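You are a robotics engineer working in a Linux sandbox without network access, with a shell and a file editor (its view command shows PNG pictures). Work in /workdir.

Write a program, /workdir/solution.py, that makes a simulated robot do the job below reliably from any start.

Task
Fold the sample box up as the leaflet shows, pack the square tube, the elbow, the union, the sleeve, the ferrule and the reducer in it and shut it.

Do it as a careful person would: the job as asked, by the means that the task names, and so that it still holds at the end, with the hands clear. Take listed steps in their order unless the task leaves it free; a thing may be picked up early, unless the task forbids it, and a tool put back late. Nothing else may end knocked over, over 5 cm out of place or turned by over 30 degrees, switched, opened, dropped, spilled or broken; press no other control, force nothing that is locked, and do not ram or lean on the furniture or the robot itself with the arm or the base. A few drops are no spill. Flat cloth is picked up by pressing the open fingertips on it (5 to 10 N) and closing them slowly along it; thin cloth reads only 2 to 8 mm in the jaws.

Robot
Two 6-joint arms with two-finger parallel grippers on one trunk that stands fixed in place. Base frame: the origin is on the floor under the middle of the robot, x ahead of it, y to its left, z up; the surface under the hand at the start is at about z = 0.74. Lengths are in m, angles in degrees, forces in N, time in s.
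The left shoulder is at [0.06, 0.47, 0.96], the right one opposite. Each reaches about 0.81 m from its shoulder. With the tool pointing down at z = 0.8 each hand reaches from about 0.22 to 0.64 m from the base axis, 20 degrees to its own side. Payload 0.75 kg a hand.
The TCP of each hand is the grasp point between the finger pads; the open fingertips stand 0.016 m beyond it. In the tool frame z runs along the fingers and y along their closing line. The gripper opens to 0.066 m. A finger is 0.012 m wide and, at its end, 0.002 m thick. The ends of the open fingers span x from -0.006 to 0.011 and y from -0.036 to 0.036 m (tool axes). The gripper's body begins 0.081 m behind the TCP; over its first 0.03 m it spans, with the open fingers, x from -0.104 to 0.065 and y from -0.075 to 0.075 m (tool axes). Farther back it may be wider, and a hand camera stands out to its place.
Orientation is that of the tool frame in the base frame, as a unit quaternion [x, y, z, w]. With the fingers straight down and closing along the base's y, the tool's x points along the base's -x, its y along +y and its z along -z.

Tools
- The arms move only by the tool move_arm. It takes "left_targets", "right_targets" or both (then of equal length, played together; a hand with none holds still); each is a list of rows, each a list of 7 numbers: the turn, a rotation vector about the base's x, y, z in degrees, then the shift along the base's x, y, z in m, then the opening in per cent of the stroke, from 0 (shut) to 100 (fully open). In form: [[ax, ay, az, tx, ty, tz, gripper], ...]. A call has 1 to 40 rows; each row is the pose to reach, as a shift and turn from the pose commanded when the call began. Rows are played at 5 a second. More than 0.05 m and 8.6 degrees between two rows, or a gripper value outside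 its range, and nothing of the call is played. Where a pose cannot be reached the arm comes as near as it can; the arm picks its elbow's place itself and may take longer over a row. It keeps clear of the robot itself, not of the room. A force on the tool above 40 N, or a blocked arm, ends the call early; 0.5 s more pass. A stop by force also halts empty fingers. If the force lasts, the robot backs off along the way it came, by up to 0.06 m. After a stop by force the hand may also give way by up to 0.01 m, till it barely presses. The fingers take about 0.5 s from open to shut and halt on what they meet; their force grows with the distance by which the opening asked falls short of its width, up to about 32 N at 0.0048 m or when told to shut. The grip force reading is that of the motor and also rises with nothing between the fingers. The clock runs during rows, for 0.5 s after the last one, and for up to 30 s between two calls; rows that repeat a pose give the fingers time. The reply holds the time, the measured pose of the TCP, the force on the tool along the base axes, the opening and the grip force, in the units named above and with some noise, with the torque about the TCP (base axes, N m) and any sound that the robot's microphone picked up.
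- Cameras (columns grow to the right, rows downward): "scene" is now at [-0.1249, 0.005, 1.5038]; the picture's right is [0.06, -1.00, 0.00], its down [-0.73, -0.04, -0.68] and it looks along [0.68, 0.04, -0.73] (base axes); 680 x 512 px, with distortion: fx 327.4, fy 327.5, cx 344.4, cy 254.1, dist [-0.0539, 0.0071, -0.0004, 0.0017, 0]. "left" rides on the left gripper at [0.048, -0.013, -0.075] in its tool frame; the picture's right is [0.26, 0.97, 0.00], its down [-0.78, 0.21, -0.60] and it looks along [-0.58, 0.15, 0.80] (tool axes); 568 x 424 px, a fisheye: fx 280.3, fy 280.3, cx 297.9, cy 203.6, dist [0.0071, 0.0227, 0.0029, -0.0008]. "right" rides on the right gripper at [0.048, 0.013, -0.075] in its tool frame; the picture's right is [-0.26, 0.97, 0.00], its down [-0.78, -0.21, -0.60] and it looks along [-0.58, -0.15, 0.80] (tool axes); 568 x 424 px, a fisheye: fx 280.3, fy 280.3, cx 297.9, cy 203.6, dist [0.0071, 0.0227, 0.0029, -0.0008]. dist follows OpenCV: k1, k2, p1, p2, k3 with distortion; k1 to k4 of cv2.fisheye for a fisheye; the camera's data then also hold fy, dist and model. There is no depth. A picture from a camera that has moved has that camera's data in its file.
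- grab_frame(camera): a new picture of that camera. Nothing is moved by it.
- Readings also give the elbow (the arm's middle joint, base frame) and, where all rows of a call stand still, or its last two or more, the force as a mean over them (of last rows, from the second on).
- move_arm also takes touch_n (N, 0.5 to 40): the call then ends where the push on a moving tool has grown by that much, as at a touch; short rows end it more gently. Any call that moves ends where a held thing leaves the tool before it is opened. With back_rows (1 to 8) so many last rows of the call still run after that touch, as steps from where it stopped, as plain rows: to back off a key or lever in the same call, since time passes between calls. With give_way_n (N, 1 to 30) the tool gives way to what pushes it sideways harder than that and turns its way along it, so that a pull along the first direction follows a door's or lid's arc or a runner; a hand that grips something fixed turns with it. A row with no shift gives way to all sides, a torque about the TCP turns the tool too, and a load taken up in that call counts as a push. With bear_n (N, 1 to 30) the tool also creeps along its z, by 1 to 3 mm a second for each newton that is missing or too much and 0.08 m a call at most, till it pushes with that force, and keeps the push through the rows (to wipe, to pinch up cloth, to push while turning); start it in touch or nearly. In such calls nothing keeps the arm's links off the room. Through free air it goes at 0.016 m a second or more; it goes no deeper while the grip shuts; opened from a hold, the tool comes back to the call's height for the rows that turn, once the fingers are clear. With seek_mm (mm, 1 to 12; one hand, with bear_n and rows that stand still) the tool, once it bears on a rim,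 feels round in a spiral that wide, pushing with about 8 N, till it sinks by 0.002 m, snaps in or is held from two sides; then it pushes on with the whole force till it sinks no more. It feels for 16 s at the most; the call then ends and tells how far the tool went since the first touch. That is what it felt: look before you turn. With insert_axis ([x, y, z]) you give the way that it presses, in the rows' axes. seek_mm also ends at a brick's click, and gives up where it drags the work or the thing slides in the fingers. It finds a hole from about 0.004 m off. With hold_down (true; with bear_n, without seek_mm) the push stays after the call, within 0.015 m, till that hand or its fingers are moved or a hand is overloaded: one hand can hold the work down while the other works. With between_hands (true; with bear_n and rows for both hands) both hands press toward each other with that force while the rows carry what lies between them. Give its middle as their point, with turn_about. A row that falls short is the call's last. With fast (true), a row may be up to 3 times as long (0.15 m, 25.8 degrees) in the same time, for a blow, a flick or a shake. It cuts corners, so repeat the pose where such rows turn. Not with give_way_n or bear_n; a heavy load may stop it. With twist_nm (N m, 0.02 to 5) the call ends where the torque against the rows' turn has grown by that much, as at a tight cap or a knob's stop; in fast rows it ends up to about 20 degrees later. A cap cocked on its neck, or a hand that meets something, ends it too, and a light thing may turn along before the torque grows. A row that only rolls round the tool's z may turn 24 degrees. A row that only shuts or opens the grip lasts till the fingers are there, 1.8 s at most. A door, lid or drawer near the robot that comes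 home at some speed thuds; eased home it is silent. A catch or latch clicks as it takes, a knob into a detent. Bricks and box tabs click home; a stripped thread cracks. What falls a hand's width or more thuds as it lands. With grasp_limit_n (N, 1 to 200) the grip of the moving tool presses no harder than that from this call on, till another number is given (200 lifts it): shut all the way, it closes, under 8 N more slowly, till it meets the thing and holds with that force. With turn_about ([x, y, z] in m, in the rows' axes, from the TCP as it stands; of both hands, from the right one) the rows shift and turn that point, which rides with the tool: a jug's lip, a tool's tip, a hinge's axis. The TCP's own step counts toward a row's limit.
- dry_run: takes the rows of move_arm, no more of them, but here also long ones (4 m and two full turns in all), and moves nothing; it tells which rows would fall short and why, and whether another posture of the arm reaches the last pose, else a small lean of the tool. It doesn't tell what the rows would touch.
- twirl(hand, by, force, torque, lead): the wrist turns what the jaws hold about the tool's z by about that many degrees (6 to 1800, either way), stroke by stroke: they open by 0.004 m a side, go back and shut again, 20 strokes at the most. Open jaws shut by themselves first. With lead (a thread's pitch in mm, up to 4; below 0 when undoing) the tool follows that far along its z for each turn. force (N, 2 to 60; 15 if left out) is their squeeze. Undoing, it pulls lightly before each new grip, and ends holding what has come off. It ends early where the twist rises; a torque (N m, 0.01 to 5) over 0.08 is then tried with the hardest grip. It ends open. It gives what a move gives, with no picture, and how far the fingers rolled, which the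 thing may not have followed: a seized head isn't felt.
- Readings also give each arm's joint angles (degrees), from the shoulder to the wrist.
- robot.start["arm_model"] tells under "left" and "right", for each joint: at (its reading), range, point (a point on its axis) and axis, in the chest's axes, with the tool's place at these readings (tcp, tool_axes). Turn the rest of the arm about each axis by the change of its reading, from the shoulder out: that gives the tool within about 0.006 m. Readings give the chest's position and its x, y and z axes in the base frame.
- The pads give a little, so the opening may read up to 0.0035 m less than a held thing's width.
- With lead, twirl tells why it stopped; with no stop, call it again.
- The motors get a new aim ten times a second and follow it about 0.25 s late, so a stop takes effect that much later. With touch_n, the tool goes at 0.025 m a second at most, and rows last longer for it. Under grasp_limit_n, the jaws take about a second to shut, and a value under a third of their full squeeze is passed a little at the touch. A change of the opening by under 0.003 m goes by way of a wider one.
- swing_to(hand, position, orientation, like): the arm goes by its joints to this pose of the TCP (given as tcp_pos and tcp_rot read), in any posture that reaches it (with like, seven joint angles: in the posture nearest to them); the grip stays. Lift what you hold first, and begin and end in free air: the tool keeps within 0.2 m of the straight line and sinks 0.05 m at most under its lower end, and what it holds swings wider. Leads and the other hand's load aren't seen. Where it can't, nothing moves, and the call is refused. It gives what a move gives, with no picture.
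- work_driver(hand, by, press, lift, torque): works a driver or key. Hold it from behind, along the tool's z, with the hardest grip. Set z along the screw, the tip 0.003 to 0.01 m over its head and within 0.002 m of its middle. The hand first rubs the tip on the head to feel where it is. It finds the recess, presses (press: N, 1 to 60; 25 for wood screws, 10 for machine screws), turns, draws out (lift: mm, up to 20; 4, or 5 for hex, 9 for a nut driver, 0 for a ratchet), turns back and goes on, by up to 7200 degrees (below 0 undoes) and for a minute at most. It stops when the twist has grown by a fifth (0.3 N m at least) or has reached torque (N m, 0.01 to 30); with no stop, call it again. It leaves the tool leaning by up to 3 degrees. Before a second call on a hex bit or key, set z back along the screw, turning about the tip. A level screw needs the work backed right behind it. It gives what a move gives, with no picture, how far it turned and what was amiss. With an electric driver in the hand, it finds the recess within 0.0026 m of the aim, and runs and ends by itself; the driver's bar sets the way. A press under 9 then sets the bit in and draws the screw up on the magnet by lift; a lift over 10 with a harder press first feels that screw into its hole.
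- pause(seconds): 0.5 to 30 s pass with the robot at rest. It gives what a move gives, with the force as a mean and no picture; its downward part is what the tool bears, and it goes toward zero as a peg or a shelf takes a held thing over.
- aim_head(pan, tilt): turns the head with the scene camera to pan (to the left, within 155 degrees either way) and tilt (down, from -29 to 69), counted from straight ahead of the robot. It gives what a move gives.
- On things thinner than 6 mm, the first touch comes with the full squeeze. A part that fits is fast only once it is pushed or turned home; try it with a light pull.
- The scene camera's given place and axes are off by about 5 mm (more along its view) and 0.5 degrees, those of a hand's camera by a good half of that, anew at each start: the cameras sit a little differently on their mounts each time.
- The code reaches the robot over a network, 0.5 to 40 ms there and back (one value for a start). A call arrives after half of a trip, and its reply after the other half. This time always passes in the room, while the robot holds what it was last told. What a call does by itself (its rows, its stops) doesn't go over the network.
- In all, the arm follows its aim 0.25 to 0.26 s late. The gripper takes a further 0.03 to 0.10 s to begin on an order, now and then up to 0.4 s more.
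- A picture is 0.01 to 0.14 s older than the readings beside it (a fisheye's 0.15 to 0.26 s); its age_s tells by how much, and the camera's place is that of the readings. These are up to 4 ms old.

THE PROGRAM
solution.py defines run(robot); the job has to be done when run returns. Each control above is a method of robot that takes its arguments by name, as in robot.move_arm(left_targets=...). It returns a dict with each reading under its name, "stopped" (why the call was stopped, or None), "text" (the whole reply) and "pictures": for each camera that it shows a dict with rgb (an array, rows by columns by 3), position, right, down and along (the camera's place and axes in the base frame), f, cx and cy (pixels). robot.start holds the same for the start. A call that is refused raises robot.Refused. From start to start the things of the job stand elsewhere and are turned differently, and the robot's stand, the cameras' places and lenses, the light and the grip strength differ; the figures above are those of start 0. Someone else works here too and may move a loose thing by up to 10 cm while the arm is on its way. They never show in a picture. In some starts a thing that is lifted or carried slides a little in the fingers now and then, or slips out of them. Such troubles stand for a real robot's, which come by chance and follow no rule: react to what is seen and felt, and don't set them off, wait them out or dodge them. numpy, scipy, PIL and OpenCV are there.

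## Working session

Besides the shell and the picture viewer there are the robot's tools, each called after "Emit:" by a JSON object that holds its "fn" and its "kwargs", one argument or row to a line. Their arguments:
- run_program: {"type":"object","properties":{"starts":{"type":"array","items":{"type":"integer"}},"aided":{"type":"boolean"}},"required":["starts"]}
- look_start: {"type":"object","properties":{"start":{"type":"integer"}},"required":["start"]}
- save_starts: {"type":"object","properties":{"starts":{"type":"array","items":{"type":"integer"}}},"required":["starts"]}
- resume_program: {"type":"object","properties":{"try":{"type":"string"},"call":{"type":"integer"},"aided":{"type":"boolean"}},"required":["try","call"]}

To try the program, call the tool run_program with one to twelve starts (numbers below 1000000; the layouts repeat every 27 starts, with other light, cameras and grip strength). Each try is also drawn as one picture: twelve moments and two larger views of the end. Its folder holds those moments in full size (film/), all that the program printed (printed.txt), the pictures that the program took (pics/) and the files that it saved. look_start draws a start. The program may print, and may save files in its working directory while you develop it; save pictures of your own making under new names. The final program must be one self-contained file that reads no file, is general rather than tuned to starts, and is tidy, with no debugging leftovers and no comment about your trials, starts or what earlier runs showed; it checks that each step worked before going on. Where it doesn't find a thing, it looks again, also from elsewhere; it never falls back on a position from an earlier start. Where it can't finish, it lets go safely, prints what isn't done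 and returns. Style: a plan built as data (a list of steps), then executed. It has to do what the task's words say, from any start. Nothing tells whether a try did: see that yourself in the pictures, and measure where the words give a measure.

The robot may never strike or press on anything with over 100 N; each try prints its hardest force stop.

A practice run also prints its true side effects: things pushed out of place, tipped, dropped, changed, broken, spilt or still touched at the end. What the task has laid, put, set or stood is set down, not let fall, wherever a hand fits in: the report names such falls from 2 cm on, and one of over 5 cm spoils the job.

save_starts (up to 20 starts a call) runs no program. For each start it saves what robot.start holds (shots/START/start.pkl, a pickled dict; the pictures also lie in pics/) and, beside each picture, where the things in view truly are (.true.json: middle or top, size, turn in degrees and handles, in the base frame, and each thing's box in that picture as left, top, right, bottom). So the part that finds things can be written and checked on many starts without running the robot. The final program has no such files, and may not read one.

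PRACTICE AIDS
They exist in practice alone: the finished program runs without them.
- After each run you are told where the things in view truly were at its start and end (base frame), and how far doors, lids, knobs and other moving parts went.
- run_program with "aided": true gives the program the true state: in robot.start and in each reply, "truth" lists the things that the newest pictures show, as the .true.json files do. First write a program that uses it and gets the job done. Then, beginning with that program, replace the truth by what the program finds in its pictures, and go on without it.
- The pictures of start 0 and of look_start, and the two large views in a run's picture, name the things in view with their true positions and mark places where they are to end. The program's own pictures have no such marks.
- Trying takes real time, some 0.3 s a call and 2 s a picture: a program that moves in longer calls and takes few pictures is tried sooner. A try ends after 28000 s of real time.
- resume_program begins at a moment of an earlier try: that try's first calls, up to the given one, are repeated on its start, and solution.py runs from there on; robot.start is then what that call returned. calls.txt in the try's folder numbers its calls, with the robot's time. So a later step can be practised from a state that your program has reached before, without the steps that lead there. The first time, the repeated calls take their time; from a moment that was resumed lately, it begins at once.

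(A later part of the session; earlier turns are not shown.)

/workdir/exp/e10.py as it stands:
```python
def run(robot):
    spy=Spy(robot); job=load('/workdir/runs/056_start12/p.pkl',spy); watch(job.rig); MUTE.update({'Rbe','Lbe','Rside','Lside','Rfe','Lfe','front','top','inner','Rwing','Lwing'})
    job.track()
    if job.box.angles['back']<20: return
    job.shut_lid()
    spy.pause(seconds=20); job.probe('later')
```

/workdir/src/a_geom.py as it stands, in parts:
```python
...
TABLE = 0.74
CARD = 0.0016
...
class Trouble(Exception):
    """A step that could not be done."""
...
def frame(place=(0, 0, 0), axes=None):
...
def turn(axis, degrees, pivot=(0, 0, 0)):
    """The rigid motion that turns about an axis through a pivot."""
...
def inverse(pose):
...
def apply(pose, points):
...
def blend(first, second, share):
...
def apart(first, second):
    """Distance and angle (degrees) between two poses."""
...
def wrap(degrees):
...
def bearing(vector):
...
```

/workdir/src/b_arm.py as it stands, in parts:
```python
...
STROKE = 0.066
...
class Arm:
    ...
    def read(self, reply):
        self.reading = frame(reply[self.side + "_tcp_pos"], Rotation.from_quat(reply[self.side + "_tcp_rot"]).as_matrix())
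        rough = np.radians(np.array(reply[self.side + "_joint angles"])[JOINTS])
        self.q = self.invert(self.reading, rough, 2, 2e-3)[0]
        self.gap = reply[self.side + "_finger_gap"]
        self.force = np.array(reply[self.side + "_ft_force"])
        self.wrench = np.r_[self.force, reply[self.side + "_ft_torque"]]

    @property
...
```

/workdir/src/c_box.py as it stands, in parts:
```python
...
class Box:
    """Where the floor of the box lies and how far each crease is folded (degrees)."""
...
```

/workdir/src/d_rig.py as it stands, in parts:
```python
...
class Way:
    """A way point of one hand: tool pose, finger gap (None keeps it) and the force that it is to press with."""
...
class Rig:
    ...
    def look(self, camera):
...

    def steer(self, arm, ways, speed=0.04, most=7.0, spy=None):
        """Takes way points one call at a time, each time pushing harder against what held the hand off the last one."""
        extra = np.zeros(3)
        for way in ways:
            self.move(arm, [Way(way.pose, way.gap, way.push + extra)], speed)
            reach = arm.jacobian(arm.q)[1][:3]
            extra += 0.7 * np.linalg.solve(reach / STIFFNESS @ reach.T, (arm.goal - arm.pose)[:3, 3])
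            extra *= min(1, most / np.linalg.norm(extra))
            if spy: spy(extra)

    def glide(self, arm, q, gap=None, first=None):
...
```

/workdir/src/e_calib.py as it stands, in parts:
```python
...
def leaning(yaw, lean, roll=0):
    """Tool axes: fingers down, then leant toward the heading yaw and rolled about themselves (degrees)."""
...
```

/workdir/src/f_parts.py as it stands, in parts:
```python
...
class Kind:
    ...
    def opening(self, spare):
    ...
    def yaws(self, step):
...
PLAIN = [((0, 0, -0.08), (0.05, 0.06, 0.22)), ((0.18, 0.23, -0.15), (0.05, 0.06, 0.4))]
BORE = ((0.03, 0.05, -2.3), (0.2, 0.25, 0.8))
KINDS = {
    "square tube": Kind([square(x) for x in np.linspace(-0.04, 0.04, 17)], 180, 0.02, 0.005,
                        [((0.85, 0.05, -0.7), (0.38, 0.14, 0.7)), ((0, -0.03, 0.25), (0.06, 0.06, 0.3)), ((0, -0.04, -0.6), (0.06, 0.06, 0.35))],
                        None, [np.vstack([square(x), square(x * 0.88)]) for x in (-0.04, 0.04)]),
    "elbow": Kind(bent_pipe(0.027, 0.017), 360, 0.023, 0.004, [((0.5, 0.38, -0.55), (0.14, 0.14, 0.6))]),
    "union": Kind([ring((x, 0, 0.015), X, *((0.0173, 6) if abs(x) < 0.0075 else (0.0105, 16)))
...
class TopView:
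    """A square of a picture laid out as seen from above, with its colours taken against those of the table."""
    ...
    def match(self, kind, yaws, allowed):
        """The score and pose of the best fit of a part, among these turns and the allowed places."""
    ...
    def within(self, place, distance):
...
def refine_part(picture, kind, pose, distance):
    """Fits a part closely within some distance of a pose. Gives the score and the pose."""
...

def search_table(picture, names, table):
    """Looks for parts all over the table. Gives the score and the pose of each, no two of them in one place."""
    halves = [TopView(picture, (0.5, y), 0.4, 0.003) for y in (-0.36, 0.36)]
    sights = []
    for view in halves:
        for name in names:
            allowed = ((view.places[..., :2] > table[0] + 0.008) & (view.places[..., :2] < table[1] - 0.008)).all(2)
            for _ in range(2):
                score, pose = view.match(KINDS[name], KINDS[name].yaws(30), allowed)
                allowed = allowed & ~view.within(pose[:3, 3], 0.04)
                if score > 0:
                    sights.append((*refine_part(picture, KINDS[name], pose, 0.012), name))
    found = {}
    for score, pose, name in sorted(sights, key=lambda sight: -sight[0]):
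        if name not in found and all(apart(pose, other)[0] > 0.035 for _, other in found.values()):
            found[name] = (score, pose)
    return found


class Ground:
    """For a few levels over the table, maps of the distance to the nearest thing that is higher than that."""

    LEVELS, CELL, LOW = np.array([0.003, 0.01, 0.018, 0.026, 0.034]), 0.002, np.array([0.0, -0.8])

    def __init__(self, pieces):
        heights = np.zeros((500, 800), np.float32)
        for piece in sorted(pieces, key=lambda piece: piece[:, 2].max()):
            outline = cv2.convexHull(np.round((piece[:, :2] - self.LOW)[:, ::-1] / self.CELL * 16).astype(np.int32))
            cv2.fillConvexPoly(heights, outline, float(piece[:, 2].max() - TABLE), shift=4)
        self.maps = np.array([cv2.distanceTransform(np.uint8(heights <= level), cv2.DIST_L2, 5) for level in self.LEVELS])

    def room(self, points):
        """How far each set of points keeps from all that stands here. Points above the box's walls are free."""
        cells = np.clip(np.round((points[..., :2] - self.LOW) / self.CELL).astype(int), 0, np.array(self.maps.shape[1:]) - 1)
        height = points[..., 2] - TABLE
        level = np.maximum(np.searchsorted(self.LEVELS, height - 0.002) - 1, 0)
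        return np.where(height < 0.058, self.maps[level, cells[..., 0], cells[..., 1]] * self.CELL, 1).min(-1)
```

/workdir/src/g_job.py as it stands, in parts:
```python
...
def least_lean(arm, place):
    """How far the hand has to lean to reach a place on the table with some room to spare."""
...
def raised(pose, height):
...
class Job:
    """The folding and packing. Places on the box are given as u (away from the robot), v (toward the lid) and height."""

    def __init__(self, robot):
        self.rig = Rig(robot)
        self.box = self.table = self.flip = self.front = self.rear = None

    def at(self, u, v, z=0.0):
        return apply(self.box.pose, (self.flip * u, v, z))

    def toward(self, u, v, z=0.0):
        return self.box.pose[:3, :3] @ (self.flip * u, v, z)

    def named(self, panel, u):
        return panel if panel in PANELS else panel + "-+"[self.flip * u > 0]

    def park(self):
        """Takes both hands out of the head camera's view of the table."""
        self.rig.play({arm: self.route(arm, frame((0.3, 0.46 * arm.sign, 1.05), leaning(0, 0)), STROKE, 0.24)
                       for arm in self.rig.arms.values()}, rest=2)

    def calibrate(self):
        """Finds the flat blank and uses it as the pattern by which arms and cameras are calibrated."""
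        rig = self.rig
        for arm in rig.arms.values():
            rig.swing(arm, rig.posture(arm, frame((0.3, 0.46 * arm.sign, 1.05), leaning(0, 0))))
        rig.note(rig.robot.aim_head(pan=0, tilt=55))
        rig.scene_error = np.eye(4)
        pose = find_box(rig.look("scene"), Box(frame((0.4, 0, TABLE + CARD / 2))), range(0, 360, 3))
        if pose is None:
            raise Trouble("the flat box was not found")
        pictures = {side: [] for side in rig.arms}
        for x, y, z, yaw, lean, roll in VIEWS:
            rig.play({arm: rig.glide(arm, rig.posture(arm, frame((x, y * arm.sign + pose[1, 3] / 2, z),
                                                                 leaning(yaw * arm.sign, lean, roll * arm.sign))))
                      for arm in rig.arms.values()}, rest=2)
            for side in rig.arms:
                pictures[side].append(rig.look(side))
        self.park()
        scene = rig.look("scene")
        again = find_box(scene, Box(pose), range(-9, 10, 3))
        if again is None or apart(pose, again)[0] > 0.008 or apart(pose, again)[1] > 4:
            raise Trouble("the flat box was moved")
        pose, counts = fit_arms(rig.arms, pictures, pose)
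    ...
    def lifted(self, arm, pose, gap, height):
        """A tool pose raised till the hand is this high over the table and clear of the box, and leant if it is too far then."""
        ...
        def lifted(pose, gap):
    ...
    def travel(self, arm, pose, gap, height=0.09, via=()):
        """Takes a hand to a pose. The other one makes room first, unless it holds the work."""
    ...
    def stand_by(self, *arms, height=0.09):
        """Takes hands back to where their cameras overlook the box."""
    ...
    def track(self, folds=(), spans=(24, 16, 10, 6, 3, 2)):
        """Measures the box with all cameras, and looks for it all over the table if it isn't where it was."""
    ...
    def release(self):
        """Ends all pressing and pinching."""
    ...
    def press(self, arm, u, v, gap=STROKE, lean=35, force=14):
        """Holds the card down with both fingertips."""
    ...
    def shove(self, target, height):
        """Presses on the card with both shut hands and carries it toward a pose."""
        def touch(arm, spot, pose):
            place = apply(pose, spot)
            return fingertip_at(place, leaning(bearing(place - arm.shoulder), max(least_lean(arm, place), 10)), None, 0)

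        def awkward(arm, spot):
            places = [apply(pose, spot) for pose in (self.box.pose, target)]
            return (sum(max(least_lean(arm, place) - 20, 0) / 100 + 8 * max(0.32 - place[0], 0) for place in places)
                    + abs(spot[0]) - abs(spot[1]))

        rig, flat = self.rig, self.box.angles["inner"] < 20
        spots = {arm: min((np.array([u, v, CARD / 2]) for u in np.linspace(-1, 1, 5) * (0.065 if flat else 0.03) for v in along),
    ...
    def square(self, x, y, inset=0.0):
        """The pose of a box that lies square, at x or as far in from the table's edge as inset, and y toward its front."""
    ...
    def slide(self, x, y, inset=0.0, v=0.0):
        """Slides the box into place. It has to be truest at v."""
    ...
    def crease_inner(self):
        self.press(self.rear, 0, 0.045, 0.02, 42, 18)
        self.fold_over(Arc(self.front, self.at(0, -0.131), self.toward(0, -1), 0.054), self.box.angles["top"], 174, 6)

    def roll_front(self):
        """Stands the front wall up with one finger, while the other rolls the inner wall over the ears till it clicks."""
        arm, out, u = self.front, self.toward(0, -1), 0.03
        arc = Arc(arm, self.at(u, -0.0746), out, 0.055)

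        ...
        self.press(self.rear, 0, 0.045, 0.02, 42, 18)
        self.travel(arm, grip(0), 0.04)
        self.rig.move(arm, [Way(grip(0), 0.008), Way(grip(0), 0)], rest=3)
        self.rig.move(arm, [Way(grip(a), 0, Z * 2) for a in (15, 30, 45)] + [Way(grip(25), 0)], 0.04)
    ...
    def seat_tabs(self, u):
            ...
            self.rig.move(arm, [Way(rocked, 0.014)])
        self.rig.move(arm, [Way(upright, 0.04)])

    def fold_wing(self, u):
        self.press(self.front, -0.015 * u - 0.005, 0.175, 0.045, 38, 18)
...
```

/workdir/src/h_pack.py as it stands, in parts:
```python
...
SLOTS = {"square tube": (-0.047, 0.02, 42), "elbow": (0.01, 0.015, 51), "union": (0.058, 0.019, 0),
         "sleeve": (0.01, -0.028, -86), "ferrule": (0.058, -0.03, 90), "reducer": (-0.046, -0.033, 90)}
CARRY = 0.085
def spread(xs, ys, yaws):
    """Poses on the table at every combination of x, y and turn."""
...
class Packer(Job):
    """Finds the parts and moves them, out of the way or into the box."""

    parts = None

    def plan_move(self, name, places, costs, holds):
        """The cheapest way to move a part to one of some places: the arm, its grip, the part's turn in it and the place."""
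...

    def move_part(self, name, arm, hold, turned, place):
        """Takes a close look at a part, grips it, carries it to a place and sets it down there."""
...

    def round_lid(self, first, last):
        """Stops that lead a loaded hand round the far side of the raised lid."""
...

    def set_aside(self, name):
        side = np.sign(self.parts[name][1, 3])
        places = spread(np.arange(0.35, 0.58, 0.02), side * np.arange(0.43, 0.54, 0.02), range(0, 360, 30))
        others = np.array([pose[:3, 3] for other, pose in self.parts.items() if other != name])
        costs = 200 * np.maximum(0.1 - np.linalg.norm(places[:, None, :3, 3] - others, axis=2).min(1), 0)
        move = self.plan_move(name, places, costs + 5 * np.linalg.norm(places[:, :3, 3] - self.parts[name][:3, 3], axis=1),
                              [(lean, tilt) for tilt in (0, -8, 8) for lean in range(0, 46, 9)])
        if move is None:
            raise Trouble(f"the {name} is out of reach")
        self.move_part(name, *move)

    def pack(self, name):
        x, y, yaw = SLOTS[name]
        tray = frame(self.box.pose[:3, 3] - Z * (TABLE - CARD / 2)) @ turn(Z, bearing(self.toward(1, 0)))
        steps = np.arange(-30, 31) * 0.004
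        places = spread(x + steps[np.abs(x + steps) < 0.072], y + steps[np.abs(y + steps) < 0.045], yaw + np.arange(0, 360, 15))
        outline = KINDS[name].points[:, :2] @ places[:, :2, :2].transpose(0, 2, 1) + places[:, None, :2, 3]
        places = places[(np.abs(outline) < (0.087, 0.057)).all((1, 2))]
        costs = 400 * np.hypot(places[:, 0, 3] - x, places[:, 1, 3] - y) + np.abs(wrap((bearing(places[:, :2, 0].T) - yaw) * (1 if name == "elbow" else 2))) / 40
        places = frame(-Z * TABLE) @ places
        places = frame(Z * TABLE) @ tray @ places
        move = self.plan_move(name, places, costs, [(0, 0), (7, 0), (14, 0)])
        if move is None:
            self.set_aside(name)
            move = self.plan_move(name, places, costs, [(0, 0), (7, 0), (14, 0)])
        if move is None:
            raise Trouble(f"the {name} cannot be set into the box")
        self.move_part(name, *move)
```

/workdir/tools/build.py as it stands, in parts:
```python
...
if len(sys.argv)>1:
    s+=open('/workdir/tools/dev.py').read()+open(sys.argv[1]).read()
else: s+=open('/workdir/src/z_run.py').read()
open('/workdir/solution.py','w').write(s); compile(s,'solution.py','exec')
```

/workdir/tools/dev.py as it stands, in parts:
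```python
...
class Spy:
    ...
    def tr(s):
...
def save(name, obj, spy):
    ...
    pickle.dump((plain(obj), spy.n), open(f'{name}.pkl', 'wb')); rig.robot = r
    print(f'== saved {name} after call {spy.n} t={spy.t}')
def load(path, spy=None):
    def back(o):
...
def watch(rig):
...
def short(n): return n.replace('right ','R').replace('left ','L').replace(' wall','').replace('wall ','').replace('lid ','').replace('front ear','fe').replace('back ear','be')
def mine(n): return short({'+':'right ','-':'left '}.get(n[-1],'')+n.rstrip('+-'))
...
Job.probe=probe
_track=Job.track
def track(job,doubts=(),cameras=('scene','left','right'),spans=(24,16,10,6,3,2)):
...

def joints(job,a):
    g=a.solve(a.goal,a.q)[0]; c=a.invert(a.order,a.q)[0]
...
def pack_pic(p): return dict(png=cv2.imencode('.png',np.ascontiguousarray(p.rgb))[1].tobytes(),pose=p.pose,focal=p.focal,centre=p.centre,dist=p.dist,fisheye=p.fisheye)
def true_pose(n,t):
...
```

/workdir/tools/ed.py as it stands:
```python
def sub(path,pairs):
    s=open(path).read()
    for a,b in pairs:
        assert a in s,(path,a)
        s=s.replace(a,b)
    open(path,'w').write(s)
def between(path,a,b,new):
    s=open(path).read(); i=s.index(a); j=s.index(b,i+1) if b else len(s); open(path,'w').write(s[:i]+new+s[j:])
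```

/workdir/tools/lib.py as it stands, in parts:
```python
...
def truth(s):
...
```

```bash
cd /workdir && python3 - <<'E'
exec(open('tools/ed.py').read())
J='src/g_job.py'
sub(J,[('''        self.press(self.rear, 0, 0.045, 0.02, 42, 18)
        self.travel(arm, grip(0), 0.04)
''','''        self.travel(arm, grip(0), 0.04)
'''),
('''        arm, out, u = self.front, self.toward(0, -1), 0.03
''','''        self.press(self.rear, 0, 0.045, 0.02, 42, 18)
        self.track()
        self.rig.clicks = 0
        arm, out, u = self.front, self.toward(0, -1), 0.03
'''),
('self.box.angles["inner"] < 20','self.box.angles["top"] < 20'),
('''        self.rig.move(arm, [Way(upright, 0.04)])
''','''        self.rig.move(arm, [Way(upright, 0.04)])
        self.say(f"clicks {self.rig.clicks}")
'''),
])
sub('src/d_rig.py',[(", most=7.0, spy=None",", most=7.0"),("            if spy: spy(extra)\n","")])
sub('src/b_arm.py',[('''        self.wrench = np.r_[self.force, reply[self.side + "_ft_torque"]]\n''','')])
H='src/h_pack.py'
sub(H,[('''    parts = None

''','''    def __init__(self, robot):
        super().__init__(robot)
        self.parts, self.held = {}, None

    def survey(self):
        """Finds all the parts with the head camera. For those that it misses, the hands look from above."""
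        self.park()
        sights = search_table(self.rig.look("scene"), KINDS, self.table)
        for x, y in ((self.box.pose[0, 3], 0), (0.4, 0.4), (0.58, 0.35), (0.52, 0.12)):
            for arm in self.rig.arms.values():
                if len(best_sights(sights)) < len(KINDS):
                    self.overlook(arm, np.array([x, y * arm.sign or self.box.pose[1, 3], TABLE]))
                    sights += search_table(self.rig.look(arm.side), KINDS, self.table)
        found = best_sights(sights)
        self.parts |= found
        self.surveyed(sights)
        if len(found) < len(KINDS):
            raise Trouble("not found: " + ", ".join(name for name in KINDS if name not in found))

    def overlook(self, arm, place):
        """Takes a hand high over a place, where its camera looks down on it."""
        pose = frame(place + Z * 0.13, leaning(bearing(place - arm.shoulder), max(least_lean(arm, place), 15)))
        self.travel(arm, self.lifted(arm, pose, STROKE, 0.09), STROKE)
        self.rig.move(arm, [Way(arm.goal)])

    def in_box(self, name):
        return (np.abs(apply(inverse(self.box.pose), self.parts[name][:3, 3])[:2]) < (0.088, 0.062)).all()

    def in_the_way(self, points):
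        """Which sets of points lie where the hands work, or where the flat box passes on its way there."""
        first = self.square(0.38, 0.1)
        passed = [corners + 0.01 * Z for share in np.linspace(0, 1, 12)
                  for corners in Box(blend(self.box.pose, first, share), self.box.angles).corners().values()]
        x, y = points[..., 0], points[..., 1] * self.front.sign
        return ((x < 0.61) & (y > -0.36) & (y < 0.32)).any(-1) | (Ground(passed).room(points * (1, 1, 0) + Z * TABLE) < 0.025)

    def clear(self):
        """Sets those parts aside that are in the way of the folding, the ones that lie farthest out first."""
        for name in sorted(KINDS, key=lambda name: -abs(self.parts[name][1, 3])):
            if self.in_the_way(apply(self.parts[name], KINDS[name].points)):
                self.set_aside(name)

'''),
])
between(H,'    def move_part(','    def round_lid(','''    def sight(self, arm, name, distance):
        """Measures a part with the camera of the hand that is over it. Tells how far it lies from where it was thought to."""
        kind, before = KINDS[name], self.parts[name]
        picture = self.rig.look(arm.side)
        score, pose = refine_part(picture, kind, before, distance)
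        self.sighted(name, picture, score, pose, before)
        if score < SURE:
            raise Trouble(f"the {name} is not where it should be")
        change = bearing((inverse(before) @ pose)[:3, 0])
        change = (change + kind.period / 2) % kind.period - kind.period / 2 if kind.period else 0
        self.parts[name] = frame(pose[:3, 3], (before @ turn(Z, change))[:3, :3])
        return apart(before, self.parts[name])

    def move_part(self, name, places, costs, holds):
        """Takes a close look at a part, grips it and sets it down in the best of some places. Tells whether it can."""
        rig, kind = self.rig, KINDS[name]
        for _ in range(3):
            move = self.plan_move(name, places, costs, holds)
            if move is None:
                return False
            arm, hold, turned, place = move
            self.travel(arm, raised(self.parts[name] @ turn(Z, sum(turned)) @ hold, 0.055), STROKE, 0.06)
            distance, angle = self.sight(arm, name, 0.05)
            if distance < 0.012 and angle < 15:
                break
        grip, gap = self.parts[name] @ turn(Z, sum(turned)) @ hold, STROKE if turned[1] else kind.opening(0.02)
        rig.move(arm, [Way(raised(grip, 0.035), gap), Way(grip, gap)], 0.05)
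        self.held = name, arm, grip
        rig.move(arm, [Way(grip, kind.width + 0.004), Way(grip, 0)], rest=3)
        self.check_hold()
        above = raised(place @ hold, CARRY - 0.01)
        self.travel(arm, above, 0, CARRY, self.round_lid(grip, above))
        self.check_hold()
        self.set_down(place @ hold)
        self.parts[name] = place
        self.sight(arm, name, 0.02)
        return True

    def check_hold(self):
        name, arm, _ = self.held
        self.say(f"gap {arm.gap * 1000:.1f}")
        if arm.gap < 0.008:
            self.held = None
            raise Trouble(f"the {name} is not in the fingers")

    def set_down(self, pose):
        name, arm, _ = self.held
        self.rig.move(arm, [Way(raised(pose, 0.001))], 0.06, rest=2)
        self.rig.move(arm, [Way(arm.goal, min(max(arm.gap, KINDS[name].width) + 0.008, STROKE))], rest=3)
        self.held = None
        self.rig.move(arm, [Way(raised(pose, CARRY - 0.01))], 0.08, rest=2)

    def let_go(self):
        """Puts a part that is in the fingers back where it was taken, and frees both hands from the box."""
        if self.held and self.held[1].gap > 0.008:
            _, arm, grip = self.held
            self.travel(arm, raised(grip, 0.05), 0, CARRY)
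            self.set_down(grip)
        self.held = None
        self.release()

''')
between(H,'    def set_aside(',None,'''    def set_aside(self, name):
        """Moves a part to a free place beside the box, within easy reach."""
        near, (low, high) = self.parts[name][:3, 3], self.table[:, 1]
        places = spread(np.arange(max(0.3, self.table[0, 0] + 0.06), 0.6, 0.02), np.arange(low + 0.055, high - 0.055, 0.02), range(0, 360, 30))
        places = places[(np.abs(places[:, 1, 3]) < 0.56) & (places[:, 1, 3] * near[1] > 0)]
        places = places[~self.in_the_way(1.2 * KINDS[name].points[::4] @ places[:, :3, :3].transpose(0, 2, 1) + places[:, None, :3, 3])]
        others = np.array([pose[:3, 3] for other, pose in self.parts.items() if other != name])
        costs = 200 * np.maximum(0.1 - cdist(places[:, :3, 3], others).min(1), 0) + 5 * np.linalg.norm(places[:, :3, 3] - near, axis=1)
        if not len(places) or not self.move_part(name, places, costs, [(lean, tilt) for tilt in (0, -8, 8) for lean in range(0, 46, 9)]):
            raise Trouble(f"the {name} cannot be set aside")

    def pack(self, name):
        """Sets a part into the tray, as near to its slot as there is room. One that lies too far off is fetched nearer first."""
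        x, y, yaw = SLOTS[name]
        steps = np.arange(-40, 41) * 0.004
        places = spread(x + steps[np.abs(x + steps) < 0.072], y + steps[np.abs(y + steps) < 0.045], yaw + np.arange(0, 360, 15))
        outline = KINDS[name].points[:, :2] @ places[:, :2, :2].transpose(0, 2, 1) + places[:, None, :2, 3]
        places = places[(np.abs(outline) < (0.087, 0.057)).all((1, 2))]
        costs = (400 * np.hypot(places[:, 0, 3] - x, places[:, 1, 3] - y)
                 + np.abs(wrap((bearing(places[:, :2, 0].T) - yaw) * (1 if name == "elbow" else 2))) / 40)
        places = frame(self.box.pose[:3, 3] - Z * (TABLE - CARD / 2)) @ turn(Z, bearing(self.toward(1, 0))) @ places
        for _ in range(2):
            if self.in_box(name) or self.move_part(name, places, costs, [(0, 0), (7, 0), (14, 0)]):
                return
            self.set_aside(name)
        raise Trouble(f"the {name} cannot be set into the box")
''')
between('src/f_parts.py','def search_table','class Ground','''def search_table(picture, names, table):
    """Looks for parts all over the table. Gives what it sees as score, pose and name."""
    sights = []
    for view in (TopView(picture, (0.5, y), 0.4, 0.003) for y in (-0.36, 0.36)):
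        for name in names:
            allowed = ((view.places[..., :2] > table[0] + 0.008) & (view.places[..., :2] < table[1] - 0.008)).all(2)
            for _ in range(2):
                score, pose = view.match(KINDS[name], KINDS[name].yaws(30), allowed)
                allowed = allowed & ~view.within(pose[:3, 3], 0.04)
                if score > 0.25:
                    sights.append((*refine_part(picture, KINDS[name], pose, 0.012), name))
    return sights


def best_sights(sights):
    """The pose of each part that was seen for sure, no two of them in one place."""
    found = {}
    for score, pose, name in sorted(sights, key=lambda sight: -sight[0]):
        if score > SURE and name not in found and all(apart(pose, other)[0] > 0.028 for other in found.values()):
            found[name] = pose
    return found


''')
sub('src/f_parts.py',[('BORE = (','SURE = 0.62\nBORE = (')])
open('src/y_plan.py','w').write('''

# ---------------------------------------------------------------- the plan

class Step:
    """One step of the plan: the action with its arguments, where the box has to lie for it, and how it leaves the creases.

    The first of folds is checked against the pictures to within slack degrees. Panels that come in pairs are on the
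    side that the action's first argument gives.
    """

    def __init__(self, title, action, *arguments, place=None, folds=(), slack=15):
        self.title, self.action, self.arguments, self.place, self.folds, self.slack = title, action, arguments, place, dict(folds), slack

    def made(self, job):
        """Measures the creases and tells whether they are as this step should leave them."""
        folds = {job.named(name, *self.arguments[:1] or [0]): angle for name, angle in self.folds.items()}
        job.track(folds)
        name = next(iter(folds))
        return abs(job.box.angles[name] - folds[name]) < self.slack

    def attempt(self, job, again):
        if again and job.box:
            job.let_go()
            job.stand_by(job.front, job.rear)
            if self.folds and self.made(job):
                return
            if not self.folds:
                job.track()
                job.survey()
        if self.place:
            job.slide(*self.place)
        self.action(job, *self.arguments)
        if self.folds and not self.made(job):
            raise Trouble("the fold is not as it should be")


FAR, NEAR, FRONT, BACK = 1, -1, -1, 1
SIDE = {"side": 85, "front ear": -25, "back ear": -25}
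PLAN = [
    Step("measure the flat box", Job.calibrate),
    Step("find the parts", Packer.survey),
    Step("make room for folding", Packer.clear),
    Step("stand the far side wall up", Job.fold_side, FAR, place=(0.38, 0.1), folds=SIDE),
    Step("stand the near side wall up", Job.fold_side, NEAR, place=(0.413, 0, 0.179, -0.052), folds=SIDE),
    Step("fold the far front ear in", Job.fold_ear, FAR, FRONT, place=(0.405, 0.02), folds={"front ear": 90}, slack=20),
    Step("fold the near front ear in", Job.fold_ear, NEAR, FRONT, folds={"front ear": 90}, slack=20),
    Step("fold the far back ear in", Job.fold_ear, FAR, BACK, folds={"back ear": 90}, slack=20),
    Step("fold the near back ear in", Job.fold_ear, NEAR, BACK, folds={"back ear": 90}, slack=20),
    Step("crease the inner wall", Job.crease_inner, folds={"top": 72}, slack=25),
    Step("roll the front wall over the ears", Job.roll_front, folds={"front": 90, "top": 90, "inner": 90}, slack=8),
    Step("stand the far wing up", Job.fold_wing, FAR, place=(0.39, 0.075), folds={"wing": 94}),
    Step("stand the near wing up", Job.fold_wing, NEAR, place=(0.402, 0.11, 0.168, 0.228), folds={"wing": 94}),
    Step("crease the lid's flap", Job.fold_flap, place=(0.41, 0.1, 0, 0.228), folds={"flap": 58}, slack=20),
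    Step("stand the back wall up", Job.raise_back, place=(0.35, 0, 0.07), folds={"back": 32, "lid": 6}),
    Step("find the parts again", Packer.survey),
    *(Step(f"pack the {name}", Packer.pack, name) for name in KINDS),
    Step("shut the lid", Job.shut_lid, folds={"lid": 92, "back": 89, "flap": 88}, slack=7),
]
TRIES = 4


def carry_out(job, step):
    """Tells whether a step was done within some tries."""
    for attempt in range(TRIES):
        try:
            step.attempt(job, again=attempt > 0)
            return True
        except (Trouble, job.rig.robot.Refused) as trouble:
            print(f"{step.title}: {trouble}")
    return False
''')
open('src/z_run.py','w').write('''

def run(robot):
    job = Packer(robot)
    for index, step in enumerate(PLAN):
        if not carry_out(job, step):
            print("Not done:", "; ".join(step.title for step in PLAN[index:]))
            break
    carry_out(job, Step("let go", Packer.let_go))
    carry_out(job, Step("take the hands away", Job.park))
''')
D='tools/dev.py'
between(D,'_track=Job.track','def joints(','''LOG=[]
def say(job,s): LOG.append(s)
Job.say=say; Job.lifts=LOG
def seen(job,pics,box,share,folds):
    spy=job.rig.robot; tr={short(n):t['now'] for n,t in spy.truth.items() if 'now' in t and t['call']>spy.n-3}
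    V=(dict(n=spy.n,pics=[pack_pic(p) for p in pics],guess=(job.box.pose,dict(job.box.angles)),fit=(box.pose,dict(box.angles)),truth={n:tr[mine(n)] for n in box.angles if mine(n) in tr},folds=folds,box=spy.truth.get('sample box'),hands=[(a.pose,a.gap) for a in job.rig.arms.values()]))
    pickle.dump(V,open(f'view{spy.n:03d}.pkl','wb'))
    b=spy.truth.get('sample box'); T=box.pose; s=f'[{spy.n} {share:.2f}'
    if b and b['call']>spy.n-3:
        e=np.hypot(*(T[:2,3]-b['centre'][:2]))*1000; a=wrap(bearing(T[:3,0])-b['yaw'])
        if e>9 or abs(a)>2.5 or b['tilt']>1: s+=f' ERR {e:.0f}mm {a:.0f}deg t{b["tilt"]}'
    m=apart(T,job.box.pose)
    if m[0]>.015 or m[1]>5: s+=f' moved {m[0]*1000:.0f} {m[1]:.0f}'
    for n,a in box.angles.items():
        t=V['truth'].get(n)
        if n in folds or (t is not None and (abs(t-a)>7 and n not in ('top','inner') or abs(t-LAST.get(n,0))>8)): s+=f' {mine(n)} {a:.0f}'+(f'/{t:.0f}' if t is not None else '')
    LAST.update(V['truth']); LOG.append(s+']')
LAST={}
Job.seen=seen
def perr(job,n,pose):
    t=job.rig.robot.truth.get(n)
    if not t: return ''
    d=true_pose(n,t); per=KINDS[n].period; e=np.hypot(*(d-pose)[:2,3])*1000; a=(bearing((inverse(d)@pose)[:3,0])+per/2)%per-per/2 if per else 0
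    return f'e{e:.0f}'+(f'/{a:.0f}' if abs(a)>6 else '')+(f' tilt{t["tilt"]:.0f}' if t['tilt']>8 else '')+(' old' if job.rig.robot.n-t['call']>3 else '')
def surveyed(job,sights):
    f=best_sights(sights); LOG.append(f'<{job.rig.robot.n} '+' '.join(f"{n[:3]} {max([s for s,p,m in sights if m==n and (n not in f or p is f[n])]+[0]):.2f} "+(perr(job,n,f[n]) if n in f else 'MISS') for n in KINDS)+'>')
def sighted(job,n,pic,score,pose,before):
    spy=job.rig.robot; pickle.dump(dict(pic=pack_pic(pic),name=n,pose=pose,before=before,truth=dict(spy.truth),box=(job.box.pose,job.box.angles)),open(f'part{spy.n:03d}.pkl','wb'))
    LOG.append(f'({spy.n} {n[:3]} {score:.2f} d{apart(pose,before)[0]*1000:.0f} {perr(job,n,pose)})')
Job.surveyed=surveyed; Job.sighted=sighted
def go(job,first=0,last=None,tries=4):
    global TRIES; TRIES=tries
    spy=job.rig.robot; att=Step.attempt
    def attempt(step,job,again):
        try: att(step,job,again)
        finally: print(PLAN.index(step) if step in PLAN else '',spy.n,' '.join(LOG)); LOG.clear()
    Step.attempt=attempt
    for i in range(first,len(PLAN) if last is None else last):
        if not carry_out(job,PLAN[i]): print('NOT DONE',PLAN[i].title); return False
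        save(f's{i}_{spy.n}',job,spy)
    print('DONE t',spy.t); return True

''')
sub(D,[("    print(f'== saved {name} after call {spy.n} t={spy.t}')\n","")])
open('exp/full.py','w').write('''
def run(robot):
    spy=Spy(robot); job=Packer(spy); watch(job.rig)
    go(job,tries=2)
''')
E
python3 tools/build.py exp/full.py && grep -n "probe" src/*.py; grep -n "def save" -A14 tools/dev.py | grep -n tuple
```

```text
15:41-        if isinstance(o, tuple) and len(o) == 3 and isinstance(o[0], str) and o[0] == '__obj__':
```

Emit:
{"fn": "run_program", "kwargs": {
  "starts": [12,10,5],
  "aided": true
}}

```text
start 12: the program ran to its end; ended at 421 s after 192 calls; force stops 0; side effects: none; picture: runs/058_start12/film.png
truly, at the start (base frame, m): sample box middle [0.409, 0.037, 0.741], turned -180.0 degrees; square tube middle [0.642, 0.426, 0.75], turned 44.0 degrees; sample box inside top [0.409, 0.036, 0.742], turned -180.0 degrees; elbow middle [0.422, 0.386, 0.752], turned -74.0 degrees; union middle [0.674, 0.343, 0.755], turned -92.0 degrees; sleeve middle [0.631, -0.371, 0.75], turned 3.0 degrees; ferrule middle [0.408, -0.326, 0.751], turned -142.0 degrees; reducer middle [0.309, -0.344, 0.755], turned -159.0 degrees; sample box inner wall middle [0.408, 0.198, 0.741], turned to -0.0 degrees (shut 90.0, open 0.0); sample box wall top middle [0.408, 0.169, 0.741], turned to -0.0 degrees (shut 90.0, open 0.0); sample box front wall middle [0.408, 0.139, 0.741], turned to -0.0 degrees (shut 90.0, open 0.0); sample box right lid wing middle [0.292, -0.167, 0.741], turned to 0.0 degrees (shut 90.0, open 0.0); sample box right front ear middle [0.281, 0.138, 0.741], turned to -0.0 degrees (shut 90.0, open 0.0); sample box right back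 ear middle [0.282, -0.064, 0.741], turned to 0.0 degrees (shut 90.0, open 0.0); sample box lid middle [0.41, -0.162, 0.741], turned to 0.0 degrees (shut 90.0, open 0.0); sample box back wall middle [0.41, -0.064, 0.741], turned to -0.0 degrees (shut 90.0, open 0.0)
truly, at the end (base frame, m): sample box middle [0.409, 0.0, 0.741], turned 180.0 degrees; square tube middle [0.642, 0.426, 0.75], turned 44.0 degrees; sample box inside top [0.409, -0.001, 0.742], turned 180.0 degrees; elbow middle [0.422, 0.386, 0.752], turned -74.0 degrees; union middle [0.674, 0.343, 0.755], turned -92.0 degrees; sleeve middle [0.631, -0.371, 0.75], turned 3.0 degrees; ferrule middle [0.467, -0.397, 0.751], turned -169.0 degrees; reducer middle [0.35, -0.418, 0.755], turned 169.0 degrees; sample box inner wall middle [0.409, 0.148, 0.783], turned to 7.5 degrees (shut 90.0, open 0.0); sample box wall top middle [0.409, 0.126, 0.764], turned to 11.3 degrees (shut 90.0, open 0.0); sample box lid middle [0.408, -0.2, 0.741], turned to -0.0 degrees (shut 90.0, open 0.0); sample box right front ear middle [0.334, 0.073, 0.771], turned to 88.8 degrees (shut 90.0, open 0.0); sample box front wall middle [0.409, 0.1, 0.752], turned to 23.5 degrees (shut 90.0, open 0.0); sample box right lid wing middle [0.29, -0.203, 0.741], turned to 0.3 degrees (shut 90.0, open 0.0); sample box right back ear middle [0.333, -0.072, 0.771], turned to 90.1 degrees (shut 90.0, open 0.0); sample box back wall middle [0.408, -0.102, 0.741], turned to -0.0 degrees (shut 90.0, open 0.0)
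truly, parts that move: sample box inner wall turns from 90 (shut) to 0 (open) degrees: -0 at the start, -0 to 18 on the way, 7.5 at the end; sample box wall top turns from 90 (shut) to 0 (open) degrees: -0 at the start, -0.1 to 24.4 on the way, 11.3 at the end; sample box front wall turns from 90 (shut) to 0 (open) degrees: -0 at the start, -0.1 to 43.2 on the way, 23.5 at the end; sample box right lid wing turns from 90 (shut) to 0 (open) degrees: 0 at the start, 0 to 0.3 on the way, 0.3 at the end; sample box right front ear turns from 90 (shut) to 0 (open) degrees: -0 at the start, -59 to 170.6 on the way, 88.8 at the end; sample box right back ear turns from 90 (shut) to 0 (open) degrees: 0 at the start, -32.3 to 172 on the way, 90.1 at the end; sample box lid turns from 90 (shut) to 0 (open) degrees: 0 at the start, -0.2 to 0.2 on the way, -0 at the end; sample box back wall turns from 90 (shut) to 0 (open) degrees: -0 at the start, -0.2 to 0.3 on the way, -0 at the end
0 27 
1 29 <29 squ 0.85 e8 elb 1.19 e5 uni 1.05 e6 sle 1.15 e6 fer 1.11 e3 red 1.35 e3>
2 47 (31 red 1.05 d4 e1) gap 40.7 gap 40.7 (38 red 1.49 d4 e2) (40 fer 1.00 d2 e2) gap 24.2 gap 24.1 (47 fer 1.06 d3 e2)
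3 77 [53 0.88] 47 49+ [77 0.94 Lside 84 Lfe -29 Lbe -28]
4 114 [83 0.91 Lfe -28/-23 Lbe -25/-24] [89 0.90] 52 52+ [114 0.94 Rside 84 Rfe -30/-30 Rbe -32/-32]
5 131 [120 0.89] [131 0.91 Lfe 92]
6 141 [141 0.90 Rfe 90/89]
   ! 145 right ['hands 0.006'] ['attempt', 'fold_ear', 'move']
   ! 146 right ['hands 0.006'] ['attempt', 'fold_ear', 'move']
7 151 [151 0.88 Lbe 92]
   ! 155 right ['hands 0.007'] ['attempt', 'fold_ear', 'move']
   ! 156 right ['hands 0.007'] ['attempt', 'fold_ear', 'move']
8 161 [161 0.87 Rbe 90/90]
9 178 51+ [178 0.89 front 17/21 top 26/11]
crease the inner wall: the fold is not as it should be
9 192 [182 0.87 top 20/11] [192 0.89 top 23/11]
crease the inner wall: the fold is not as it should be
NOT DONE crease the inner wall

start 10: the program ran to its end; ended at 476 s after 223 calls; force stops 0; side effects: none; picture: runs/058_start10/film.png
truly, at the start (base frame, m): sample box middle [0.416, -0.04, 0.741], turned 28.0 degrees; square tube middle [0.338, 0.325, 0.75], turned -141.0 degrees; sample box inside top [0.415, -0.039, 0.742], turned 28.0 degrees; elbow middle [0.563, 0.3, 0.752], turned -120.0 degrees; union middle [0.638, -0.095, 0.755], turned 57.0 degrees; sleeve middle [0.312, -0.533, 0.75], turned -92.0 degrees; ferrule middle [0.474, -0.352, 0.751], turned 138.0 degrees; reducer middle [0.349, -0.43, 0.755], turned 151.0 degrees; sample box back wall middle [0.368, 0.049, 0.741], turned to -0.0 degrees (shut 90.0, open 0.0); sample box lid middle [0.321, 0.135, 0.741], turned to -0.0 degrees (shut 90.0, open 0.0); sample box right lid wing middle [0.423, 0.195, 0.741], turned to 0.0 degrees (shut 90.0, open 0.0); sample box left lid wing middle [0.215, 0.082, 0.741], turned to 0.0 degrees (shut 90.0, open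 0.0); sample box right back ear middle [0.48, 0.109, 0.741], turned to 0.0 degrees (shut 90.0, open 0.0); sample box left back ear middle [0.255, -0.012, 0.741], turned to 0.0 degrees (shut 90.0, open 0.0); sample box lid flap middle [0.276, 0.218, 0.741], turned to 0.0 degrees (shut 90.0, open 0.0); sample box right side middle [0.529, 0.021, 0.741], turned to -0.0 degrees (shut 90.0, open 0.0)
truly, at the end (base frame, m): sample box middle [0.405, -0.012, 0.741], turned 0.0 degrees; square tube middle [0.342, 0.355, 0.75], turned 179.0 degrees; sample box inside top [0.405, -0.011, 0.742], turned 0.0 degrees; elbow middle [0.563, 0.383, 0.752], turned -46.0 degrees; union middle [0.575, -0.385, 0.755], turned -1.0 degrees; sleeve middle [0.312, -0.533, 0.75], turned -92.0 degrees; ferrule middle [0.479, -0.364, 0.751], turned 123.0 degrees; reducer middle [0.349, -0.43, 0.755], turned 151.0 degrees; sample box inner wall middle [0.405, -0.159, 0.785], turned to 14.2 degrees (shut 90.0, open 0.0); sample box wall top middle [0.405, -0.138, 0.765], turned to 6.1 degrees (shut 90.0, open 0.0); sample box lid middle [0.405, 0.188, 0.741], turned to -0.0 degrees (shut 90.0, open 0.0); sample box left front ear middle [0.33, -0.084, 0.771], turned to 90.4 degrees (shut 90.0, open 0.0); sample box front wall middle [0.405, -0.111, 0.752], turned to 24.5 degrees (shut 90.0, open 0.0); sample box left lid wing middle [0.287, 0.191, 0.741], turned to 0.2 degrees (shut 90.0, open 0.0); sample box left back ear middle [0.33, 0.06, 0.771], turned to 90.7 degrees (shut 90.0, open 0.0); sample box back wall middle [0.405, 0.09, 0.741], turned to 0.0 degrees (shut 90.0, open 0.0)
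truly, parts that move: sample box back wall turns from 90 (shut) to 0 (open) degrees: -0 at the start, -0.2 to 0.2 on the way, 0 at the end; sample box lid turns from 90 (shut) to 0 (open) degrees: -0 at the start, -0.1 to 0.1 on the way, -0 at the end; sample box right lid wing turns from 90 (shut) to 0 (open) degrees: 0 at the start, 0 to 0.2 on the way, 0.2 at the end; sample box left lid wing turns from 90 (shut) to 0 (open) degrees: 0 at the start, 0 to 0.2 on the way, 0.2 at the end; sample box right back ear turns from 90 (shut) to 0 (open) degrees: 0 at the start, -20.6 to 172 on the way, 91 at the end; sample box left back ear turns from 90 (shut) to 0 (open) degrees: 0 at the start, -32.7 to 172 on the way, 90.7 at the end; sample box lid flap turns from 90 (shut) to 0 (open) degrees: 0 at the start, 0 to 0.3 on the way, 0.3 at the end; sample box right side turns from 90 (shut) to 0 (open) degrees: -0 at the start, -0 to 154 on the way, 80.7 at the end
0 27 
1 29 <29 squ 0.83 e5 elb 1.03 e10 uni 1.09 e8 sle 1.12 e11 fer 1.14 e9 red 1.61 e9>
   ! 63 right ['q5 -10..36 q4 37..82'] ['set_aside', 'move_part', 'travel']
   ! 64 right ['q5 -16..-10 q4 38..69'] ['move_part', 'set_down', 'move']
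   ! 65 right ['q5 -16..-16 q4 38..38'] ['move_part', 'set_down', 'move']
   ! 66 right ['q5 -14..-10 q4 42..78'] ['move_part', 'set_down', 'move']
2 67 (31 fer 1.27 d2 e8) gap 24.7 gap 24.4 (38 fer 1.39 d2 e9) (40 squ 0.82 d54 e5) (42 squ 0.70 d2 e6) gap 19.1 gap 19.1 (49 squ 0.90 d4 e5) (51 elb 1.53 d4 e6) gap 23.1 gap 22.9 (58 elb 1.44 d2 e9) (60 uni 1.13 d1 e9) gap 33.7 gap 33.7 (67 uni 1.00 d3 e9)
   ! 68 right ['q5 -10..56 q4 -0..86'] ['attempt', 'slide', 'shove']
3 109 [73 0.85] [79 0.84] [85 0.86] 46 48+ [109 0.92 Rside 83 Rfe -25 Rbe -25]
4 145 [115 0.87 Rfe -24/-20] [121 0.86] 52 53+ [145 0.90 Lside 83 Lfe -31/-30 Lbe -32/-33]
5 162 [151 0.86] [162 0.90 Rfe 93]
6 172 [172 0.89 Lfe 90/91]
   ! 176 left ['hands 0.006'] ['attempt', 'fold_ear', 'move']
   ! 177 left ['hands 0.006'] ['attempt', 'fold_ear', 'move']
7 182 [182 0.86 Rbe 92]
   ! 186 left ['hands 0.007'] ['attempt', 'fold_ear', 'move']
   ! 187 left ['hands 0.007'] ['attempt', 'fold_ear', 'move']
8 192 [192 0.88 Lbe 92/91]
9 209 54+ [209 0.87 front 18/23 top 24/6 inner 4/14]
crease the inner wall: the fold is not as it should be
9 223 [213 0.86 top 22/6] [223 0.87 top 24/6]
crease the inner wall: the fold is not as it should be
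NOT DONE crease the inner wall

start 5: the program ran to its end; ended at 583 s after 291 calls; force stops 1, the hardest at 55 N; side effects: sample box is still touched; sample box inner is still touched; picture: runs/058_start5/film.png
truly, at the start (base frame, m): sample box middle [0.403, 0.02, 0.741], turned 157.0 degrees; square tube middle [0.325, 0.448, 0.75], turned -87.0 degrees; sample box inside top [0.403, 0.019, 0.742], turned 157.0 degrees; elbow middle [0.387, 0.34, 0.752], turned -139.0 degrees; union middle [0.61, 0.312, 0.755], turned 28.0 degrees; sleeve middle [0.571, -0.245, 0.75], turned 154.0 degrees; ferrule middle [0.384, -0.401, 0.751], turned -20.0 degrees; reducer middle [0.312, -0.253, 0.757], turned -94.0 degrees; sample box back wall middle [0.364, -0.073, 0.741], turned to 0.0 degrees (shut 90.0, open 0.0); sample box lid middle [0.326, -0.164, 0.741], turned to -0.0 degrees (shut 90.0, open 0.0); sample box right back ear middle [0.246, -0.023, 0.741], turned to 0.0 degrees (shut 90.0, open 0.0); sample box right lid wing middle [0.215, -0.121, 0.741], turned to 0.0 degrees (shut 90.0, open 0.0); sample box left back ear middle [0.482, -0.122, 0.741], turned to 0.0 degrees (shut 90.0, open 0.0); sample box left lid wing middle [0.434, -0.213, 0.741], turned to 0.0 degrees (shut 90.0, open 0.0); sample box right front ear middle [0.325, 0.163, 0.741], turned to -0.0 degrees (shut 90.0, open 0.0); sample box right side middle [0.285, 0.07, 0.741], turned to -0.0 degrees (shut 90.0, open 0.0)
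truly, at the end (base frame, m): sample box middle [0.401, 0.002, 0.741], turned 179.0 degrees; square tube middle [0.325, 0.448, 0.75], turned -87.0 degrees; sample box inside top [0.401, 0.0, 0.742], turned 179.0 degrees; elbow middle [0.388, 0.351, 0.752], turned -81.0 degrees; union middle [0.585, 0.343, 0.755], turned -1.0 degrees; sleeve middle [0.578, -0.399, 0.75], turned 124.0 degrees; ferrule middle [0.384, -0.401, 0.751], turned -20.0 degrees; reducer middle [0.297, -0.458, 0.755], turned -137.0 degrees; sample box wall top middle [0.403, 0.106, 0.789], turned to 35.6 degrees (shut 90.0, open 0.0); sample box inner wall middle [0.402, 0.079, 0.794], turned to 81.0 degrees (shut 90.0, open 0.0); sample box back wall middle [0.398, -0.1, 0.741], turned to 0.2 degrees (shut 90.0, open 0.0); sample box front wall middle [0.403, 0.091, 0.764], turned to 56.8 degrees (shut 90.0, open 0.0); sample box right back ear middle [0.326, -0.069, 0.768], turned to 90.4 degrees (shut 90.0, open 0.0); sample box left back ear middle [0.472, -0.072, 0.769], turned to 90.6 degrees (shut 90.0, open 0.0); sample box right side middle [0.299, 0.004, 0.768], turned to 89.3 degrees (shut 90.0, open 0.0); sample box left side middle [0.502, -0.001, 0.768], turned to 88.4 degrees (shut 90.0, open 0.0)
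truly, parts that move: sample box back wall turns from 90 (shut) to 0 (open) degrees: 0 at the start, -0.2 to 0.5 on the way, 0.2 at the end; sample box lid turns from 90 (shut) to 0 (open) degrees: -0 at the start, -0.2 to 0.2 on the way, 0 at the end; sample box right back ear turns from 90 (shut) to 0 (open) degrees: 0 at the start, -31.3 to 172 on the way, 90.4 at the end; sample box right lid wing turns from 90 (shut) to 0 (open) degrees: 0 at the start, 0 to 0.3 on the way, 0.2 at the end; sample box left back ear turns from 90 (shut) to 0 (open) degrees: 0 at the start, -40.5 to 172 on the way, 90.6 at the end; sample box left lid wing turns from 90 (shut) to 0 (open) degrees: 0 at the start, 0 to 0.3 on the way, 0.3 at the end; sample box right front ear turns from 90 (shut) to 0 (open) degrees: -0 at the start, -53 to 171 on the way, 87.6 at the end; sample box right side turns from 90 (shut) to 0 (open) degrees: -0 at the start, -0 to 158 on the way, 89.3 at the end
0 27 
1 29 <29 squ 0.85 e5 elb 1.16 e6 uni 1.00 e7 sle 1.03 e7 fer 1.16 e8 red 0.94 e6>
2 65 (31 elb 1.55 d6 e0) gap 23.7 gap 23.7 (38 elb 1.47 d3 e4) (40 uni 1.53 d7 e6) gap 33.9 gap 33.9 (47 uni 1.59 d3 e5) (49 red 1.22 d1 e6) gap 40.4 gap 40.4 (56 red 1.54 d1 e7) (58 sle 1.24 d1 e6) gap 32.2 gap 32.2 (65 sle 1.29 d1 e8)
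3 126 [71 0.88] [77 0.86] 48 49 48 48 48 47+ [126 0.94 Lside 84 Lfe -27 Lbe -27]
4 163 [132 0.88 Lfe -27/-22] [138 0.87 Lbe -26/-22] 53 54+ [163 0.92 moved 15 1 Rside 84 Rfe -30/-29 Rbe -31/-31]
5 180 [169 0.88] [180 0.93 Lfe 93]
6 190 [190 0.89 Rfe 90/90]
   ! 194 right ['hands 0.006'] ['attempt', 'fold_ear', 'move']
   ! 195 right ['hands 0.006'] ['attempt', 'fold_ear', 'move']
7 200 [200 0.87 Lbe 90]
   ! 204 right ['hands 0.007'] ['attempt', 'fold_ear', 'move']
   ! 205 right ['hands 0.007'] ['attempt', 'fold_ear', 'move']
8 210 [210 0.89 Rbe 90/91]
9 234 52 52+ [234 0.84 top 86/8 inner 7/83]
10 278 [239 0.75 Rside 85/84 Lside 82/81 Lfe 94/91 Lbe 90/91] clicks 0 [278 0.89 front 52/52 top 62/28 inner 47/82]
roll the front wall over the ears: the fold is not as it should be
  [291 move_arm] stopped in row 9 (left hand): the force on the tool passed its limit at 55 N 
10 291 [282 0.90 front 52/52 top 54/28 inner 56/82] [287 0.83]
roll the front wall over the ears: stopped in row 9 (left hand): the force on the tool passed its limit at 55 N (the readings are from after the stop); the commanded pose is now the measured one
NOT DONE roll the front wall over the ears
```

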